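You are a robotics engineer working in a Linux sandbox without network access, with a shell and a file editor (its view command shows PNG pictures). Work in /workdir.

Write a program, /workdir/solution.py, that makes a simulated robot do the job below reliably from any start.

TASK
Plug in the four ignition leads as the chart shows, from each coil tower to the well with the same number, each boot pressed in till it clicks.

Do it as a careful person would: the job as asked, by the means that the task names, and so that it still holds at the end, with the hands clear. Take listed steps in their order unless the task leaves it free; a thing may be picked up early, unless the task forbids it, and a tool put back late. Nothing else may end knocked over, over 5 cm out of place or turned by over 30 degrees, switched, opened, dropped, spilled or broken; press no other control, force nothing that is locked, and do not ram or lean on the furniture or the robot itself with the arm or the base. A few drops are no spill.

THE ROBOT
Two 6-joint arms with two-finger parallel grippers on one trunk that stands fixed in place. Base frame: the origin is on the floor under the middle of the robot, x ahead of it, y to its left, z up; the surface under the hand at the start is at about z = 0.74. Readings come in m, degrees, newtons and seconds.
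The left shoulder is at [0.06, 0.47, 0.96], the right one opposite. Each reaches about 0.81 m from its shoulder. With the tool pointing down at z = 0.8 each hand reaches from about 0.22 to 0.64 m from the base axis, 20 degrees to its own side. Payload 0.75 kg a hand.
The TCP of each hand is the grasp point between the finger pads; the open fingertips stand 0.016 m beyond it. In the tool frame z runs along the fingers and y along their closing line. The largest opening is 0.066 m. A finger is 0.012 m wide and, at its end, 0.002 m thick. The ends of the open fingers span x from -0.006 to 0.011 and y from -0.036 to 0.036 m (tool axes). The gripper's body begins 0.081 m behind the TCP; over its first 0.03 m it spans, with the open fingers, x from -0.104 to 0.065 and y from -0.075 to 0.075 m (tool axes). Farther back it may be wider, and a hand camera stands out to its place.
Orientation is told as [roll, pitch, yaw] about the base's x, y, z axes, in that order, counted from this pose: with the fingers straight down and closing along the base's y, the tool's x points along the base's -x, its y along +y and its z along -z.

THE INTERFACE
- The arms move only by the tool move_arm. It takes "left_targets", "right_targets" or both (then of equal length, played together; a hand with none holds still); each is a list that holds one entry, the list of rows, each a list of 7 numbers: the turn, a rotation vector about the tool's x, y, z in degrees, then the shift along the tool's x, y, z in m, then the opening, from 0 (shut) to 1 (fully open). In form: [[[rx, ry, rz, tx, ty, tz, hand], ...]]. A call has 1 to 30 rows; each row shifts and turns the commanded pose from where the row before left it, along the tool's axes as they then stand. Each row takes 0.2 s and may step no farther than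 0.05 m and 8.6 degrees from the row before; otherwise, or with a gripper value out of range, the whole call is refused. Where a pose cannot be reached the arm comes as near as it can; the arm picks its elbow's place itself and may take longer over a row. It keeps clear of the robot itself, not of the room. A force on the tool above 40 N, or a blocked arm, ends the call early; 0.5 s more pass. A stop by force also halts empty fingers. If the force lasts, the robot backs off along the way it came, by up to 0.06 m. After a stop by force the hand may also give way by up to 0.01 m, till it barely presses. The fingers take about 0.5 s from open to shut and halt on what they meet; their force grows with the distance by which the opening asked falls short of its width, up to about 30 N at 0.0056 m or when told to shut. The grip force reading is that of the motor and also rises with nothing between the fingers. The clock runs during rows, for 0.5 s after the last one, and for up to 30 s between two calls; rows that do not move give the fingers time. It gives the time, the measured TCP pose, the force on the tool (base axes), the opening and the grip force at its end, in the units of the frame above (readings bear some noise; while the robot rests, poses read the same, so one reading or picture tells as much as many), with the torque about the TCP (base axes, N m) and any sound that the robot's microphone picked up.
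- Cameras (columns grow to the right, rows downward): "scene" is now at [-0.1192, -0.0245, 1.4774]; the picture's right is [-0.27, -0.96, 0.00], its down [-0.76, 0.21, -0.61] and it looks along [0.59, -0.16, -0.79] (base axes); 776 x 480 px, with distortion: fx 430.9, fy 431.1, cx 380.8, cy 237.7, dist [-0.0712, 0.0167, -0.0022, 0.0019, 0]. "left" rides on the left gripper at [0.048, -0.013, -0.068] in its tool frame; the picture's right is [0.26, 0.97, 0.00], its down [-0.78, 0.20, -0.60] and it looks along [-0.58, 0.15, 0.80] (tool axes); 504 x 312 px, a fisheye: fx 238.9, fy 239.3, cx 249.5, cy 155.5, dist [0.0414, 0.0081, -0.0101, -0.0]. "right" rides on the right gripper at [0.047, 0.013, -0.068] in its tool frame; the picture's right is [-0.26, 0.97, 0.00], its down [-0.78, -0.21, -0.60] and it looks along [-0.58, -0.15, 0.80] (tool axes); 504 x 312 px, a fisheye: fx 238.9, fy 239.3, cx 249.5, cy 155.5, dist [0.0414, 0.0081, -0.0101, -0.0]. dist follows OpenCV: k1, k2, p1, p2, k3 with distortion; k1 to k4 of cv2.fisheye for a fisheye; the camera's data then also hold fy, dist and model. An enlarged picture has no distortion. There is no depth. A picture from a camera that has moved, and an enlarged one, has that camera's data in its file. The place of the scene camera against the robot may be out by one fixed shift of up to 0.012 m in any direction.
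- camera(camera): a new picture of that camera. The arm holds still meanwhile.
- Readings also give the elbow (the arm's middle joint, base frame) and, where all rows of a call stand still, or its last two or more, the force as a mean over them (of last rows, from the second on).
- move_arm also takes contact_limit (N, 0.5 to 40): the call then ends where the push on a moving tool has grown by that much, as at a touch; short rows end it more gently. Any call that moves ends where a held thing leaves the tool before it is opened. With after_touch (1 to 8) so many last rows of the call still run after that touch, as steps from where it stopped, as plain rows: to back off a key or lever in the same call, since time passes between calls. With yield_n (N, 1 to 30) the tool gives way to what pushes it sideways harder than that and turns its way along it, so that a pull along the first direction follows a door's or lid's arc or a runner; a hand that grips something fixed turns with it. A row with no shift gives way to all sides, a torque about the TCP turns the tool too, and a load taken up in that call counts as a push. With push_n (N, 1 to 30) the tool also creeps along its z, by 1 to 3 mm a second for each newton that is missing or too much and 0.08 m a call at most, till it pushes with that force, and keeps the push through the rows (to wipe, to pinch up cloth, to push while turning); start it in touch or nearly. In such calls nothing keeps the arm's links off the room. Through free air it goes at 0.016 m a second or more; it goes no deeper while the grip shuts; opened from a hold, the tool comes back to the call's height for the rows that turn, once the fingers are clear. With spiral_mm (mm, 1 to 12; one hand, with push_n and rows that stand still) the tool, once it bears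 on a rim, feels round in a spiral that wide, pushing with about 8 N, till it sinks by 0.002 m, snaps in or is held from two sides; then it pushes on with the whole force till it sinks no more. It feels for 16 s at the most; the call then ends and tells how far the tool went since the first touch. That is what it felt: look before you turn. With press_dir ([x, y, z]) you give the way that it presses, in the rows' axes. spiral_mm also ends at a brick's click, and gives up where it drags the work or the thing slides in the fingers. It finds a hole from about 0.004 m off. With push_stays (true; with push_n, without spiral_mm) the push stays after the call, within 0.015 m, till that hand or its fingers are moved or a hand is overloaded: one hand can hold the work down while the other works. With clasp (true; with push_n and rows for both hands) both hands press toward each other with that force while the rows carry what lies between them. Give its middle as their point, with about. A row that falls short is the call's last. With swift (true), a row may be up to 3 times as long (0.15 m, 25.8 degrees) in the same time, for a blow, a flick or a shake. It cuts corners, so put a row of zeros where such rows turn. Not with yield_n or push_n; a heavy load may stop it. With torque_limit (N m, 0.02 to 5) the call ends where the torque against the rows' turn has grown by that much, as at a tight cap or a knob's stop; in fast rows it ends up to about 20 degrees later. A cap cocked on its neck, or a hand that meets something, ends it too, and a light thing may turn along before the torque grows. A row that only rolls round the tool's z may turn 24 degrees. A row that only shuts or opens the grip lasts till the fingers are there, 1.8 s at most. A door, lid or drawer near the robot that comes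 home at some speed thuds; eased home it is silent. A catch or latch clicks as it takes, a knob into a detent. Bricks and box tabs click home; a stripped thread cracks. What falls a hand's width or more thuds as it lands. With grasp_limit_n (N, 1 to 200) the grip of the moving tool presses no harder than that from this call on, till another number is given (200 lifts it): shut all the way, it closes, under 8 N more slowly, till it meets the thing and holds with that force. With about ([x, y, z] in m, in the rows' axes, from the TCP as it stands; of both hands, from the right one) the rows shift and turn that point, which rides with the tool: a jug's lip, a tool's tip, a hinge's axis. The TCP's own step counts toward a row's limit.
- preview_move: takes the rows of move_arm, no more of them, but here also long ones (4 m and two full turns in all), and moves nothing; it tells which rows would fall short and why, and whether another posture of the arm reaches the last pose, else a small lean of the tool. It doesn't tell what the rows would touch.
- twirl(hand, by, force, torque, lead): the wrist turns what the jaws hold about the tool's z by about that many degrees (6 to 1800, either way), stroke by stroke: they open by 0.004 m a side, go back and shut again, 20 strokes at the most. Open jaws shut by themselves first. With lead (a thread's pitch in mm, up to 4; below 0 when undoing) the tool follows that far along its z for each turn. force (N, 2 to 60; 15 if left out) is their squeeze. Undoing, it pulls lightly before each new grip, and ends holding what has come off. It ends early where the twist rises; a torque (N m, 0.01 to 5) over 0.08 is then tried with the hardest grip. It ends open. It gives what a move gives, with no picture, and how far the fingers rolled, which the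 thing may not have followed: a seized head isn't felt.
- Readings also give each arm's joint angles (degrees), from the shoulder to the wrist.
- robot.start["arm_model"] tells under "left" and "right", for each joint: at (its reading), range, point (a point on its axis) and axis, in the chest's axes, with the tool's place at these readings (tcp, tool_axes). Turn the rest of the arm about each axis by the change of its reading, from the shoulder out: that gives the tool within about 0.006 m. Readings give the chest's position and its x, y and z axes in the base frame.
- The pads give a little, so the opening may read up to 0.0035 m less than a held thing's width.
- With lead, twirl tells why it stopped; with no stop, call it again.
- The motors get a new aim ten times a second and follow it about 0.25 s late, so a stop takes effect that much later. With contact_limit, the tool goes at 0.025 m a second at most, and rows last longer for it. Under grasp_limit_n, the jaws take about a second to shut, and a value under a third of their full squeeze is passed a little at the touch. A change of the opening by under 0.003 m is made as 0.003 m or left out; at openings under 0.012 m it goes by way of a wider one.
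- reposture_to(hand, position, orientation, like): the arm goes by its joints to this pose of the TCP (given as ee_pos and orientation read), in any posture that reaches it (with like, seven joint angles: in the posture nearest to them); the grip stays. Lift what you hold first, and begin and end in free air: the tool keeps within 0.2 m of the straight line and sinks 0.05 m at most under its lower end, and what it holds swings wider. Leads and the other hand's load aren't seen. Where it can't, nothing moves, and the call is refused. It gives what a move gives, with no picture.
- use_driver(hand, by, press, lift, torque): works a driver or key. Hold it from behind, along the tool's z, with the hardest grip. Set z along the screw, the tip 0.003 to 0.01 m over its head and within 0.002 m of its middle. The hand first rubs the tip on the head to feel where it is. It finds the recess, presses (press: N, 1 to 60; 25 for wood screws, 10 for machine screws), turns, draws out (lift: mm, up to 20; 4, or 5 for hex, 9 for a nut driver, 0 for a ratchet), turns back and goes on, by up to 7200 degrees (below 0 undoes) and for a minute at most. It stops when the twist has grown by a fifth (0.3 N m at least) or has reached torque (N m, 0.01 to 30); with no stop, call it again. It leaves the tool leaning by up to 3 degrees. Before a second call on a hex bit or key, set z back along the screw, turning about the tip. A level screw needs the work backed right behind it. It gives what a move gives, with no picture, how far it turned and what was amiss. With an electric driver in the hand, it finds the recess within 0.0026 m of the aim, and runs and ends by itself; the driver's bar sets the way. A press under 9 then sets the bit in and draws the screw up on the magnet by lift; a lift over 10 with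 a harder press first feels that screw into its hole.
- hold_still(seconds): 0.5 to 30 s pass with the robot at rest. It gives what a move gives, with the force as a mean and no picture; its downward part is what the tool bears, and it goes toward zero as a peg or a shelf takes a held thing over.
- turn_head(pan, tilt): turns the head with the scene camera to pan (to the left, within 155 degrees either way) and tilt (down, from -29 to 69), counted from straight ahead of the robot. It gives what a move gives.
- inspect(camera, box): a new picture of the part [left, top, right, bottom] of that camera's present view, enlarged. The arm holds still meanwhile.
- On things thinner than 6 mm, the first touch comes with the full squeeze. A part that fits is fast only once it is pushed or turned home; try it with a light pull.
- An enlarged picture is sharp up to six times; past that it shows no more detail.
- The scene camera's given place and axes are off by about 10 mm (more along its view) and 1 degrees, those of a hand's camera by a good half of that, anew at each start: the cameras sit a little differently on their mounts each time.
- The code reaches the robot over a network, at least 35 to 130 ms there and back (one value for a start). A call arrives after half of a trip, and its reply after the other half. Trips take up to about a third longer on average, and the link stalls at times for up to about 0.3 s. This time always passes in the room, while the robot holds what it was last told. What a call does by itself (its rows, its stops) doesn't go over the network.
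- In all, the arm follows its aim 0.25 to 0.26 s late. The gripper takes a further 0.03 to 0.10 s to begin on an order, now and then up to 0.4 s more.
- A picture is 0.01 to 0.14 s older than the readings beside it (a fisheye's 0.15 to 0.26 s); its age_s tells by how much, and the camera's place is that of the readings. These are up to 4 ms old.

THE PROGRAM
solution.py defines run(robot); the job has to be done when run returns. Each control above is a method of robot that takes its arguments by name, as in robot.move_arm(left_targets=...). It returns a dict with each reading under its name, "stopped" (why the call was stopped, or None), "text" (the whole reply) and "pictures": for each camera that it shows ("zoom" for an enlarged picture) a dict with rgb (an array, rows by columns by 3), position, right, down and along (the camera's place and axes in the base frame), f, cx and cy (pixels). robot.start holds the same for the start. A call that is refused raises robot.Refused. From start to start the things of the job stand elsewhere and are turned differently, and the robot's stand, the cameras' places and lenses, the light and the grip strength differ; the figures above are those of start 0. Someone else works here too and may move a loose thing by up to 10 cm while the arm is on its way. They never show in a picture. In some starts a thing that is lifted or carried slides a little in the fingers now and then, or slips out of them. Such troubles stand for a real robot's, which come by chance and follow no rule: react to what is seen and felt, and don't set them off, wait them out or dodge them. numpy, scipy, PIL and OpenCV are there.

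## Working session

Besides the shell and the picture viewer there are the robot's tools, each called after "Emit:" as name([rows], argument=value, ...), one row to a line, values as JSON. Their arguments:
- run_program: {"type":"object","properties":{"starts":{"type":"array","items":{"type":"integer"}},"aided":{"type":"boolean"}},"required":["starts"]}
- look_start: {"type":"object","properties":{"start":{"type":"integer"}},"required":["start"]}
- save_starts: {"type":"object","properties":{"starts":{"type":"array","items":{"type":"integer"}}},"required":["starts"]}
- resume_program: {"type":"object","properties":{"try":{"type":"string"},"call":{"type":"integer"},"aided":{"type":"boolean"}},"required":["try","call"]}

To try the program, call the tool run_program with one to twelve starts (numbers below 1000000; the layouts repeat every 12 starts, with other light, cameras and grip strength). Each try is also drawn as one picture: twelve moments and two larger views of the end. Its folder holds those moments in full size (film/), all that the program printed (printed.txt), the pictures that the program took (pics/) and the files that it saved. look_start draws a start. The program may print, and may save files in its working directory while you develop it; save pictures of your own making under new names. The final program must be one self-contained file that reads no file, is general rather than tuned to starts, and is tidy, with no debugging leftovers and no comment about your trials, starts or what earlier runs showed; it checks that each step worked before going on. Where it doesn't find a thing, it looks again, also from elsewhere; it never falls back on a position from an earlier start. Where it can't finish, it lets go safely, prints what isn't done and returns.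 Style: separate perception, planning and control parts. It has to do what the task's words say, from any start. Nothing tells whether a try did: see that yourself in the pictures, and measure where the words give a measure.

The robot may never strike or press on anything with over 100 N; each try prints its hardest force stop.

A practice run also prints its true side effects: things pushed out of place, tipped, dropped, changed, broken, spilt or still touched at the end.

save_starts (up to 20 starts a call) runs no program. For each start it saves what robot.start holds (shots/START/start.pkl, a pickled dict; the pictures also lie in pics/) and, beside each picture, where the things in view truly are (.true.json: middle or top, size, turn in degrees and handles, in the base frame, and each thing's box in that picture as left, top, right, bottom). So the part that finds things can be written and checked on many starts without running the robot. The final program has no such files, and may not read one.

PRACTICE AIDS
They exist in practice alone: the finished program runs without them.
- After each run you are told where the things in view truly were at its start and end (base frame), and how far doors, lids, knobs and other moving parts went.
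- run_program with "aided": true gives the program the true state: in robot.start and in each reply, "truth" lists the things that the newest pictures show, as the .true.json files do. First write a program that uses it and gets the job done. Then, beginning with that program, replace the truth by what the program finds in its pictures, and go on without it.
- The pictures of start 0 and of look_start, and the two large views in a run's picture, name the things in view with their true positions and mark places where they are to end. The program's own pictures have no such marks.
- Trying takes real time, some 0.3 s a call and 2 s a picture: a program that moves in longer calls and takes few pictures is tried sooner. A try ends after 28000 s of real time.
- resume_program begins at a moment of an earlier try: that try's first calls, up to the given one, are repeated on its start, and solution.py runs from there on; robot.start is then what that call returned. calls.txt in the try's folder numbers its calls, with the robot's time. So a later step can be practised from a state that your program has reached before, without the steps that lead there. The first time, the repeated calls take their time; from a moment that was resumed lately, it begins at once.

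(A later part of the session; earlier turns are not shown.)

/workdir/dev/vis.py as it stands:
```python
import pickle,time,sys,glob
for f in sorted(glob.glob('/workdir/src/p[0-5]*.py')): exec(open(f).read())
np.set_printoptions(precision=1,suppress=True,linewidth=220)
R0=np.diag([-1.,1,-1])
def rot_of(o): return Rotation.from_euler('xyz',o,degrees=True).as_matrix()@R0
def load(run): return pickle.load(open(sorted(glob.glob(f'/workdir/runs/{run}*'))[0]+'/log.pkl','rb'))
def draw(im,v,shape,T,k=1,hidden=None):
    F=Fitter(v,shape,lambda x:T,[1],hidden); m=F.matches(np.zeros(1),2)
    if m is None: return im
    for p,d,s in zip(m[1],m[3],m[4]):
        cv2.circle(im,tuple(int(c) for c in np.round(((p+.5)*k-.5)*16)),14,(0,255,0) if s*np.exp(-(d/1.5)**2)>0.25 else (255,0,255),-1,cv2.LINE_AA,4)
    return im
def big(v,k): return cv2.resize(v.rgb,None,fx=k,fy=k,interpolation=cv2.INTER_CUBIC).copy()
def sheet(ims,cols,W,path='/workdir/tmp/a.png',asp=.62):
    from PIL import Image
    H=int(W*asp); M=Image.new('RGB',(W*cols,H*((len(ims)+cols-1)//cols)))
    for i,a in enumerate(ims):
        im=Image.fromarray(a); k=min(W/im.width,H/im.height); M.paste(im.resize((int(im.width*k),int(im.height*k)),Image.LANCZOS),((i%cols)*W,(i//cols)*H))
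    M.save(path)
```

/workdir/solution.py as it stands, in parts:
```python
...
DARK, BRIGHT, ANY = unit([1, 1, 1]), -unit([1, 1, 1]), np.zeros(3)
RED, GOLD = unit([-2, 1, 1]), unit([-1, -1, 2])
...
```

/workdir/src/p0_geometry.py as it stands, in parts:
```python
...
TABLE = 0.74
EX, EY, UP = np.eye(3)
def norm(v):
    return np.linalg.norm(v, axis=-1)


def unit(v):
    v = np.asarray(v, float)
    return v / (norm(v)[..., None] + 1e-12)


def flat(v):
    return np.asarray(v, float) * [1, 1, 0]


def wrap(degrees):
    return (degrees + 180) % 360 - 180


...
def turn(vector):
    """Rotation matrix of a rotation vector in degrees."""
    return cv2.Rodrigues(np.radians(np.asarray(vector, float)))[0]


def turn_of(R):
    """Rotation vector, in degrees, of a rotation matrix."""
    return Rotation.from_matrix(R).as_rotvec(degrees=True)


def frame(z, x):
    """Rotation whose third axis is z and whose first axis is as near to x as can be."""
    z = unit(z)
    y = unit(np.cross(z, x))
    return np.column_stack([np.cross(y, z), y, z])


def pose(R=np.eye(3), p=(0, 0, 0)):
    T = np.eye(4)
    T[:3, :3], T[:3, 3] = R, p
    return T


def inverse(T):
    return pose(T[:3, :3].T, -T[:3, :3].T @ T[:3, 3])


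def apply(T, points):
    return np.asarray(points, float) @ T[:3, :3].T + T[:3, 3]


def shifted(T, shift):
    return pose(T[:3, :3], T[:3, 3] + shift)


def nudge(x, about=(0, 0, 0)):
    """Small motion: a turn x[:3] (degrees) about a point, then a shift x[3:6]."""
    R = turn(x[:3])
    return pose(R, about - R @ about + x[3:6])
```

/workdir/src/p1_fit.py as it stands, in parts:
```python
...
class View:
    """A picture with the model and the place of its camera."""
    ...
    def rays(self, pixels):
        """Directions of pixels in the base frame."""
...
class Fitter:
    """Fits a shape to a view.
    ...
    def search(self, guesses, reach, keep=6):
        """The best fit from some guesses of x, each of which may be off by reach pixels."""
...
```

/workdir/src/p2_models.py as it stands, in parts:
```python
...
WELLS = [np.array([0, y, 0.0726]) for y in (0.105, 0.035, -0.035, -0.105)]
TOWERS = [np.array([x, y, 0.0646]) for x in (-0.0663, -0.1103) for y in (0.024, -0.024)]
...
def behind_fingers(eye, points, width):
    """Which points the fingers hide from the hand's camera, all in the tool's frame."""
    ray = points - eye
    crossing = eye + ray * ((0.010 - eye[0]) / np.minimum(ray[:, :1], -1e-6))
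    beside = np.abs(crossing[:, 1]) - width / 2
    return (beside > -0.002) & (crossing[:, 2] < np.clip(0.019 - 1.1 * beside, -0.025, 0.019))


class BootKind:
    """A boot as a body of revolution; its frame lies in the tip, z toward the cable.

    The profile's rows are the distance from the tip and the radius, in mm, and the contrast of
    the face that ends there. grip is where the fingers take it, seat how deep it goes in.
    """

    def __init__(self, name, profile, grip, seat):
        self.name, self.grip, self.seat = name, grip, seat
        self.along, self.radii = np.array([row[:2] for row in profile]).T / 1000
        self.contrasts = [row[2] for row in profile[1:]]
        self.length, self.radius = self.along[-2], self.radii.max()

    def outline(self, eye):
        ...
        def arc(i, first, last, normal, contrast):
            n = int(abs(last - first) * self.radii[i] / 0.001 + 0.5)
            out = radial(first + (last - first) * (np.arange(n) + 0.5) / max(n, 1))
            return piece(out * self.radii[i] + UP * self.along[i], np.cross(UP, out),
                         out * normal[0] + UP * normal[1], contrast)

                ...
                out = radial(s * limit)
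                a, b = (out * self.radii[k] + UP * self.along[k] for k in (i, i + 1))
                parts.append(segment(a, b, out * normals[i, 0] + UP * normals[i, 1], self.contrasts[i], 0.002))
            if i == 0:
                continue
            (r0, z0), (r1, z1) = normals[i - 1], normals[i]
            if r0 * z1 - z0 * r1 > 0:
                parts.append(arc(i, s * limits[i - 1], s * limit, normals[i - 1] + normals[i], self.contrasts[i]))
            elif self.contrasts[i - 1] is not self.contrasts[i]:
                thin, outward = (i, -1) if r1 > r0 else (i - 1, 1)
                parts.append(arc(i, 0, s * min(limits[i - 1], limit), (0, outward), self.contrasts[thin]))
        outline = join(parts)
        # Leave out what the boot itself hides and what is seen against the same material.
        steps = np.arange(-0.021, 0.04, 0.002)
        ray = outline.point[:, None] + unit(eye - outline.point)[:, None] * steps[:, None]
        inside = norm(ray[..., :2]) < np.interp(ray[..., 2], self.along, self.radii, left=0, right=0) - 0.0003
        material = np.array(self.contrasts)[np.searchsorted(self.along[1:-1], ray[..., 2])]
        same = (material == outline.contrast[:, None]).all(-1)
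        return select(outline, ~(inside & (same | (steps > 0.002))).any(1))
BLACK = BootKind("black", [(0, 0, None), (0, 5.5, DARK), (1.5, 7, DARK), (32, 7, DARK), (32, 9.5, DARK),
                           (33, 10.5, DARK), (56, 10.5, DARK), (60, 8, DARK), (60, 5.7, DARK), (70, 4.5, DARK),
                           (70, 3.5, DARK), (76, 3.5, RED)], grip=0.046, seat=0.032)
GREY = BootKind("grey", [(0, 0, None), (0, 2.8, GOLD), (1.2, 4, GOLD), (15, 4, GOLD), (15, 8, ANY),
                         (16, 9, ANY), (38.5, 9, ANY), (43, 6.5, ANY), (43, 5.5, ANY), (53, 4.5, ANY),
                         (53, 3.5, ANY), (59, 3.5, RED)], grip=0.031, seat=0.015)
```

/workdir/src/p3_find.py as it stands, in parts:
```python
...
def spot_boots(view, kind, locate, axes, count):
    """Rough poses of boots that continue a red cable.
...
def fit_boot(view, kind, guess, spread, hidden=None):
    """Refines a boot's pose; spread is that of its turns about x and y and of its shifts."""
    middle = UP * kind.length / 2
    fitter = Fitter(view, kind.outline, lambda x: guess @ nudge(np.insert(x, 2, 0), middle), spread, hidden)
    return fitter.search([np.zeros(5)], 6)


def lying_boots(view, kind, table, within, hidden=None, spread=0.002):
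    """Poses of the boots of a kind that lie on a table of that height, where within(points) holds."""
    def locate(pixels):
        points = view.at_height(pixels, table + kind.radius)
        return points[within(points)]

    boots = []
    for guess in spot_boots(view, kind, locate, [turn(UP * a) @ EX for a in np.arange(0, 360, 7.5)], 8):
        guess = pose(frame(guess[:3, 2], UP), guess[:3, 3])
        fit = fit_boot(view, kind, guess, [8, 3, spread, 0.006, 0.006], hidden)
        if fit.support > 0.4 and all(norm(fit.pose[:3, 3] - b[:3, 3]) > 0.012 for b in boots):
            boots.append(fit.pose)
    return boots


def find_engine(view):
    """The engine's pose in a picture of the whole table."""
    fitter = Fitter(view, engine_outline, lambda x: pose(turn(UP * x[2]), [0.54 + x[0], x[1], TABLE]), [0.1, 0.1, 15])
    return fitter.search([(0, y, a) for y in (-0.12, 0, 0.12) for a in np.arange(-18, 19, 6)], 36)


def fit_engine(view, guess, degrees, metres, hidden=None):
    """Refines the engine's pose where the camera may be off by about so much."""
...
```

View /workdir/tmp/a.png

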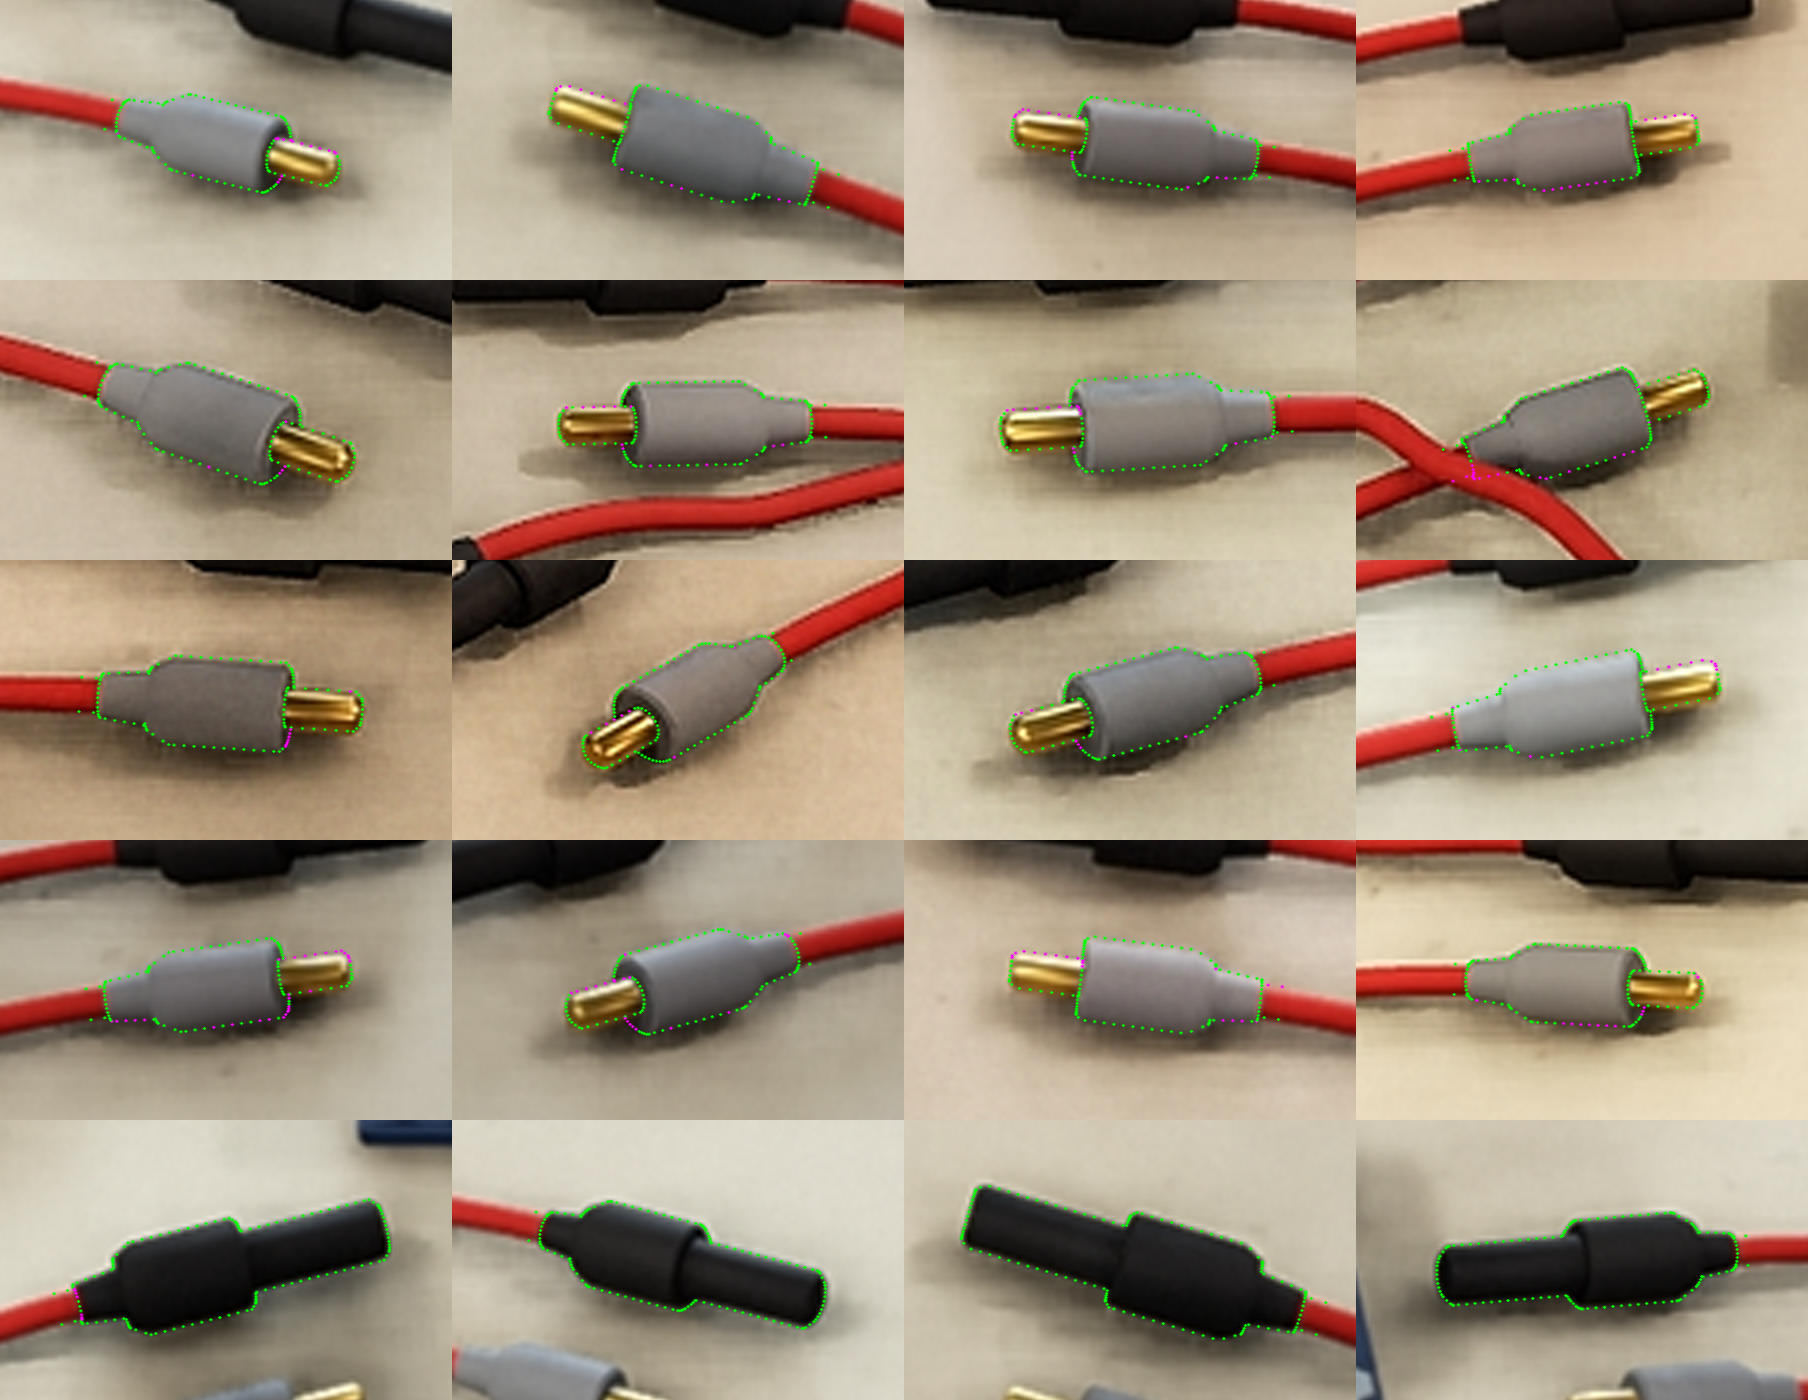

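```bash
cd /workdir; python3 - <<'E'
s=open('src/p2_models.py').read()
s=s.replace("(70, 3.5, DARK), (76, 3.5, RED)], grip=0.046, seat=0.032)","(70, 3.5, -RED), (76, 3.5, RED)], grip=0.048, seat=0.032, support=0.55)")
s=s.replace("(53, 3.5, ANY), (59, 3.5, RED)], grip=0.031, seat=0.015)","(53, 3.5, -RED), (59, 3.5, RED)], grip=0.030, seat=0.015, support=0.36)")
s=s.replace("""    def __init__(self, name, profile, grip, seat):
        self.name, self.grip, self.seat = name, grip, seat""","""    def __init__(self, name, profile, grip, seat, support):
        self.name, self.grip, self.seat, self.support = name, grip, seat, support""")
s=s.replace("""grip is where the fingers take it, seat how deep it goes in.
""","""grip is where the fingers take it, seat how deep it goes in, and
    support how well a picture has to bear out its outline.
""")
s=s.replace("""            elif self.contrasts[i - 1] is not self.contrasts[i]:
                thin, outward = (i, -1) if r1 > r0 else (i - 1, 1)
                parts.append(arc(i, 0, s * min(limits[i - 1], limit), (0, outward), self.contrasts[thin]))""","""            elif self.contrasts[i - 1] is not self.contrasts[i]:
                thin, outward = (i, -1) if r1 > r0 else (i - 1, 1)
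                parts.append(arc(i, 0, s * min(limits[i - 1], limit), (0, outward), self.contrasts[thin]))""")
open('src/p2_models.py','w').write(s)
s=open('src/p3_find.py').read()
s=s.replace("if fit.support > 0.4 and","if fit.support > kind.support and")
s=s.replace('''def find_engine(view):''','''def hanging_boot(view, kind, near, within, hidden):
    """The pose of a boot that hangs on its cable, its middle within so far of a point; or None."""
    eye = view.pose[:3, 3]

    def locate(pixels):
        ranges = norm(near - eye) + np.arange(-within, within + 0.001, 0.012)
        points = (eye + view.rays(pixels) * ranges[ranges > 0.05, None, None]).reshape(-1, 3)
        return points[norm(points - near) < within + kind.length / 2]

    ahead, side = unit(flat(near - eye)), unit(np.cross(UP, near - eye))
    axes = [turn(ahead * a) @ turn(side * b) @ UP for a in range(-48, 49, 6) for b in (-15, 15)]
    fits = [fit_boot(view, kind, guess, [15, 15, 0.02, 0.02, 0.02], hidden)
            for guess in spot_boots(view, kind, locate, axes, 4)]
    best = min(fits, key=lambda fit: fit.cost, default=None)
    return best.pose if best and best.support > kind.support * 0.8 else None


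def held_boot(view, kind, tool, width, expected, sure=False):
    """The fit of a boot between the fingers, which squash it; expected is its pose in the tool."""
    pinch = UP * kind.grip
    eye = apply(inverse(tool), view.pose[:3, 3])
    squash = min((width + 0.0012) / (2 * kind.radius), 1)

    def rigid(x):
        return expected @ nudge(np.insert(x[:5], 2, 0), pinch)

    def hidden(points):
        local = apply(inverse(tool), points)
        return behind_fingers(eye, local, width) & (local[:, 2] > -0.012) & (np.abs(local[:, 1]) > width / 2 - 0.001)

    fitter = Fitter(view, kind.outline, lambda x: tool @ rigid(x) @ np.diag([1, squash + x[5], 1, 1]),
                    [3, 10, 0.004, 0.0015, 0.008, 0.08], hidden)
    guesses = [np.zeros(6)] if sure else [(0, a, d, 0, s, 0) for a in (-14, 0, 14) for d in (-0.004, 0.004)
                                           for s in (-0.008, 0, 0.008)]
    fit = fitter.search(guesses, int(view.focal[0] / 16))
    return fit._replace(pose=rigid(fit.x))


def find_engine(view):''')
s+='''def scene_correction(view, engine):
    """The turn about the scene camera, and the shift, that stand the seen engine on the table."""
    level = turn(UP * turn_of(engine[:3, :3])[2]) @ engine[:3, :3].T
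    turned = nudge(np.r_[turn_of(level), 0, 0, 0], view.pose[:3, 3])
    way = unit(view.pose[:3, 2] - UP)
    return shifted(turned, way * (TABLE - (turned @ engine)[2, 3]) / way[2])


'''
open('src/p3_find.py','w').write(s)
E
cat > src/p4_plan.py <<'E'
# ======================================================================================
# Planning
# ======================================================================================

SLANT = 35                                  # degrees between the fingers and a held boot's cross plane
PINCH = np.array([0.004, 0, 0.007])         # where a boot's axis crosses the pads, in the tool's frame
TOOL_DOWN = np.diag([-1.0, 1, -1])


class Kinematics:
    """One arm's chain: base yaw, shoulder, elbow and a three-joint wrist. side is 1 left, -1 right."""

    UPPER, FORE, HAND, CRANK = 0.3059, 0.30, 0.1997, 11.31
    LIMITS = np.array([(-175, 175), (-104, 70), (2, 178), (-175, 175), (-105, 126), (-175, 175)])
    TO_TOOL = np.array([[0, 0, 1], [0, 1, 0], [-1, 0, 0]])

    def __init__(self, side):
        self.side, self.shoulder = side, np.array([0.06, 0.47 * side, 0.96])

    def forward(self, q):
        base = turn(UP * -self.side * q[0])
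        fore = base @ turn(EY * (q[1] + q[2] - 90))
        wrist = self.shoulder + base @ turn(EY * (q[1] + self.CRANK)) @ UP * self.UPPER + fore[:, 0] * self.FORE
        R = fore @ turn(EX * -self.side * q[3]) @ turn(EY * q[4]) @ turn(EX * -self.side * q[5]) @ self.TO_TOOL
        return pose(R, wrist + R[:, 2] * self.HAND)

    def jacobian(self, q, point=(0, 0, 0)):
        """Shift of a point of the tool and the tool's turn in radians, per degree of each joint."""
        T = self.forward(q)
        moved = [self.forward(q + 0.01 * e) for e in np.eye(6)]
        return np.array([np.r_[apply(M, point) - apply(T, point), np.radians(turn_of(M[:3, :3] @ T[:3, :3].T))]
                         for M in moved]).T / 0.01

    def solutions(self, T):
        wrist = T[:3, 3] - self.HAND * T[:3, 2] - self.shoulder
        span = norm(wrist)
        if span >= self.UPPER + self.FORE:
            return []
        heading, rise = np.degrees([np.arctan2(wrist[1], wrist[0]), np.arcsin(wrist[2] / span)])
        upper, fore = (np.degrees(np.arccos(np.clip((a * a + span * span - b * b) / (2 * a * span), -1, 1)))
                       for a, b in ((self.UPPER, self.FORE), (self.FORE, self.UPPER)))
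        lift, pitch = 90 - rise - upper - self.CRANK, fore - rise
        M = (turn(UP * heading) @ turn(EY * pitch)).T @ T[:3, :3] @ self.TO_TOOL.T
        roll, bend, twist = np.degrees([np.arctan2(M[1, 0], -M[2, 0]), np.arccos(np.clip(M[0, 0], -1, 1)),
                                        np.arctan2(M[0, 1], M[0, 2])])
        return [np.array([-self.side * heading, lift, pitch + 90 - lift, wrap(flip - self.side * roll),
                          -bend if flip else bend, wrap(flip - self.side * twist)]) for flip in (0, 180)]

    def margin(self, q):
        """Degrees to the nearest joint limit; the wrist's rolls need more room than the rest."""
        return (np.minimum(q - self.LIMITS[:, 0], self.LIMITS[:, 1] - q) * [1, 1, 1, 0.3, 1, 0.3]).min()

    def posture(self, T, near):
        """The joint angles for a pose, preferring those near others and away from the limits."""
        fitting = [q for q in self.solutions(T) if self.margin(q) > 0]
        return min(fitting, default=None,
                   key=lambda q: np.abs(q - near).sum() + 8 * np.maximum(np.abs(q[[3, 5]]) - 130, 0).sum())

    def room(self, T):
        """Degrees of room that the joints have at a pose; below 0 if it is out of reach."""
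        return max((self.margin(q) for q in self.solutions(T)), default=-30)

    def bend(self, T):
        """How far the wrist is from stretched, where it moves badly."""
        return max((q[4] for q in self.solutions(T)), default=0)


def nominal_hold(kind, slant=SLANT):
    """A boot's pose in the tool's frame when it is held as intended."""
    axis = -turn(EY * -slant) @ EX
    return pose(frame(axis, np.cross(EY, axis)), PINCH - axis * kind.grip)


def tool_pose(hold, tip, axis, heading):
    """The tool's pose that puts a held boot's tip and axis there, the fingers pointing along heading."""
    R = frame(axis, heading) @ frame(hold[:3, 2], UP).T
    return pose(R, tip - R @ hold[:3, 3])


def compass(degrees):
    return turn(UP * degrees) @ EX


def hand_clearance(points, at, heading):
    """Room, seen from above, between upright boots at these points and a hand that holds one."""
    offsets = flat(np.reshape(points, (-1, 3)) - at)
    back, aside = -offsets @ heading, np.abs(offsets @ np.cross(UP, heading))
    stations = np.arange(-0.01, 0.14, 0.005)
    half_width = np.interp(stations, [-0.01, 0.01, 0.035, 0.06, 0.14], [0.018, 0.028, 0.06, 0.08, 0.08])
    return np.hypot(back[:, None] - stations, np.maximum(aside[:, None] - half_width, 0)).min(initial=1)


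def plan_heading(kinematics, kind, socket, occupied):
    """The way the fingers should point to plug a boot in, with the cost of that choice."""
    options = []
    for degrees in range(10, 95, 5):
        heading = compass(-kinematics.side * degrees)
        seated = tool_pose(nominal_hold(kind), socket - UP * kind.seat, UP, heading)
        cost = (abs(degrees - 68) / 40 + max(9 - kinematics.room(seated), 0) ** 2 / 8
                + max(28 - kinematics.bend(seated), 0) ** 2 / 60
                + max(0.03 - hand_clearance(occupied, socket, heading), 0) ** 2 * 2e4)
        options.append((cost, degrees))
    cost, degrees = min(options)
    return compass(-kinematics.side * degrees), cost


def between(A, B, share):
    """The pose that far along the straight way from A to B."""
    return pose(A[:3, :3] @ turn(turn_of(A[:3, :3].T @ B[:3, :3]) * share), A[:3, 3] + (B[:3, 3] - A[:3, 3]) * share)


E
cat > dev/t8.py <<'E'
exec(open('/workdir/dev/vis.py').read())
K={1:Kinematics(1),-1:Kinematics(-1)}
for st in range(12,24):
    log=load(f'014_start{st}'); v=View(log[1]['pic']); f=find_engine(View(log[0]['pic'])); E=fit_engine(v,f.pose,1,.01).pose
    C=scene_correction(v,E); E=C@E; v=View(log[2]['pic']); v.pose=C@v.pose
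    B=lying_boots(v,GREY,TABLE,lambda p:(p[:,0]>.2)&(p[:,0]<.75)&(abs(p[:,1])<.6))
    d=np.mean([min((apply(T,UP*.0265)-np.array(t['centre']) for t in log[0]['truth'] if t['name'].startswith('short')),key=norm) for T in B],0)
    E=shifted(E,-d); s=f'{st} err{d*1000} E{E[:2,3]*1000} '; occ=[]
    for w,t in((1,1),(2,3),(3,0),(0,2)):
        side=1 if w<2 else -1
        for kind,sd,P in((BLACK,side,apply(E,WELLS[w])),(GREY,-side,apply(E,TOWERS[t]))):
            h,c=plan_heading(K[sd],kind,P,occ); T=tool_pose(nominal_hold(kind),P-UP*kind.seat,UP,h)
            s+=f'|{abs(np.degrees(np.arctan2(h[1],h[0]))):.0f} r{K[sd].room(T):.0f} b{K[sd].bend(T):.0f} c{min(hand_clearance(occ,P,h)*1000,99):.0f}'; occ.append(P)
    print(s); s='     pick:'
    for t in log[0]['truth']:
        if t['name'].startswith('short'):
            y=np.radians(t['yaw']); a=np.array([np.sin(y),-np.cos(y),0]); sd=1 if t['centre'][1]>0 else -1; a=a*np.sign(a[1])*sd
            T=tool_pose(nominal_hold(GREY),np.array(t['centre'])-a*.0265,a,-UP); T2=shifted(T,UP*.08)
            s+=f' r{K[sd].room(T):.0f}/{K[sd].room(T2):.0f} b{K[sd].bend(T):.0f}'
    print(s)
E
python3 dev/t8.py
```

```text
12 err[ 5.2 10.7 -0.1] E[ 563.8 -100.5] |65 r7 b27 c99|70 r27 b35 c72|80 r20 b49 c31|30 r9 b32 c28|70 r23 b44 c56|75 r14 b28 c36|70 r16 b31 c56|10 r26 b37 c13
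     pick: r17/26 b57 r25/16 b14 r21/31 b27 r20/30 b64
13 err[-11.9  -3.5  -0. ] E[514.8 -49.8] |75 r20 b31 c99|70 r31 b29 c72|80 r22 b42 c31|30 r23 b30 c28|70 r26 b38 c56|80 r24 b30 c32|70 r25 b30 c56|10 r23 b44 c13
     pick: r20/28 b51 r33/31 b40 r31/33 b34 r26/32 b53
14 err[ 0.8 14.9 -0.1] E[567.6 -98.8] |65 r7 b27 c99|70 r27 b35 c72|80 r20 b49 c31|30 r9 b32 c28|70 r22 b44 c56|75 r13 b28 c36|70 r16 b31 c56|10 r26 b37 c14
     pick: r17/21 b40 r28/27 b38 r34/34 b41 r13/21 b75
15 err[-14.2  -1.2  -0.2] E[515.6   0.7] |70 r24 b28 c99|75 r28 b29 c71|80 r21 b39 c31|30 r28 b27 c28|70 r26 b34 c56|75 r28 b29 c36|70 r26 b34 c56|10 r21 b47 c14
     pick: r20/29 b60 r34/33 b40 r23/32 b70 r32/29 b37
16 err[ 2.9  3.5 -0.1] E[567.7 -47.8] |70 r14 b31 c99|70 r27 b30 c73|80 r19 b46 c31|25 r17 b32 c30|70 r22 b40 c56|75 r20 b29 c36|70 r21 b33 c56|10 r23 b40 c14
     pick: r26/22 b30 r30/30 b42 r33/32 b37 r26/29 b45
17 err[-0.9  9.9 -0.2] E[518.2 -97. ] |75 r14 b30 c99|70 r31 b34 c73|80 r22 b45 c30|30 r14 b33 c28|70 r25 b42 c56|80 r19 b28 c31|70 r23 b26 c57|10 r26 b41 c14
     pick: r29/26 b33 r25/30 b50 r8/22 b26 r-8/-0 b102
18 err[-14.1  -4.6  -0.5] E[513.5 -49.7] |75 r20 b31 c99|70 r31 b29 c72|80 r22 b41 c31|30 r23 b30 c28|70 r26 b38 c56|80 r24 b30 c33|70 r25 b30 c56|10 r23 b44 c13
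     pick: r23/24 b36 r32/26 b28 r25/33 b30 r21/31 b74
19 err[ 6.1 -2.4 -0.2] E[513.1  -0.6] |70 r24 b28 c99|75 r28 b29 c71|80 r21 b38 c32|30 r28 b28 c28|70 r26 b33 c56|75 r28 b29 c36|70 r26 b33 c56|10 r21 b47 c13
     pick: r26/32 b53 r23/26 b19 r32/35 b51 r14/22 b47
20 err[-5.3  2.4 -0.1] E[564.2  50.4] |70 r22 b35 c99|75 r20 b29 c71|80 r9 b43 c31|25 r29 b26 c30|70 r21 b33 c56|70 r27 b30 c35|70 r23 b40 c56|10 r11 b50 c13
     pick: r29/25 b33 r24/29 b24 r30/28 b37 r23/30 b53
21 err[-16.    0.6  -0.1] E[515.1   0.3] |70 r24 b28 c99|75 r28 b29 c71|80 r21 b39 c31|30 r28 b27 c28|70 r26 b34 c56|75 r28 b29 c36|70 r26 b34 c56|10 r21 b47 c14
     pick: r31/28 b36 r33/33 b37 r26/30 b27 r24/34 b64
22 err[ 1.6 -2.5 -0.2] E[564.4  50.2] |70 r22 b35 c99|75 r20 b29 c71|80 r9 b43 c32|25 r29 b26 c30|70 r21 b33 c56|70 r27 b30 c35|70 r23 b40 c56|10 r11 b50 c13
     pick: r16/25 b60 r31/30 b31 r29/26 b34 r26/28 b43
23 err[ 4.5  4.4 -0.3] E[563.   49.6] |70 r22 b35 c99|75 r20 b28 c71|80 r9 b43 c32|25 r29 b26 c30|70 r22 b33 c56|70 r27 b30 c35|70 r23 b40 c56|10 r11 b50 c13
     pick: r22/30 b53 r27/29 b26 r31/28 b36 r22/28 b48
```

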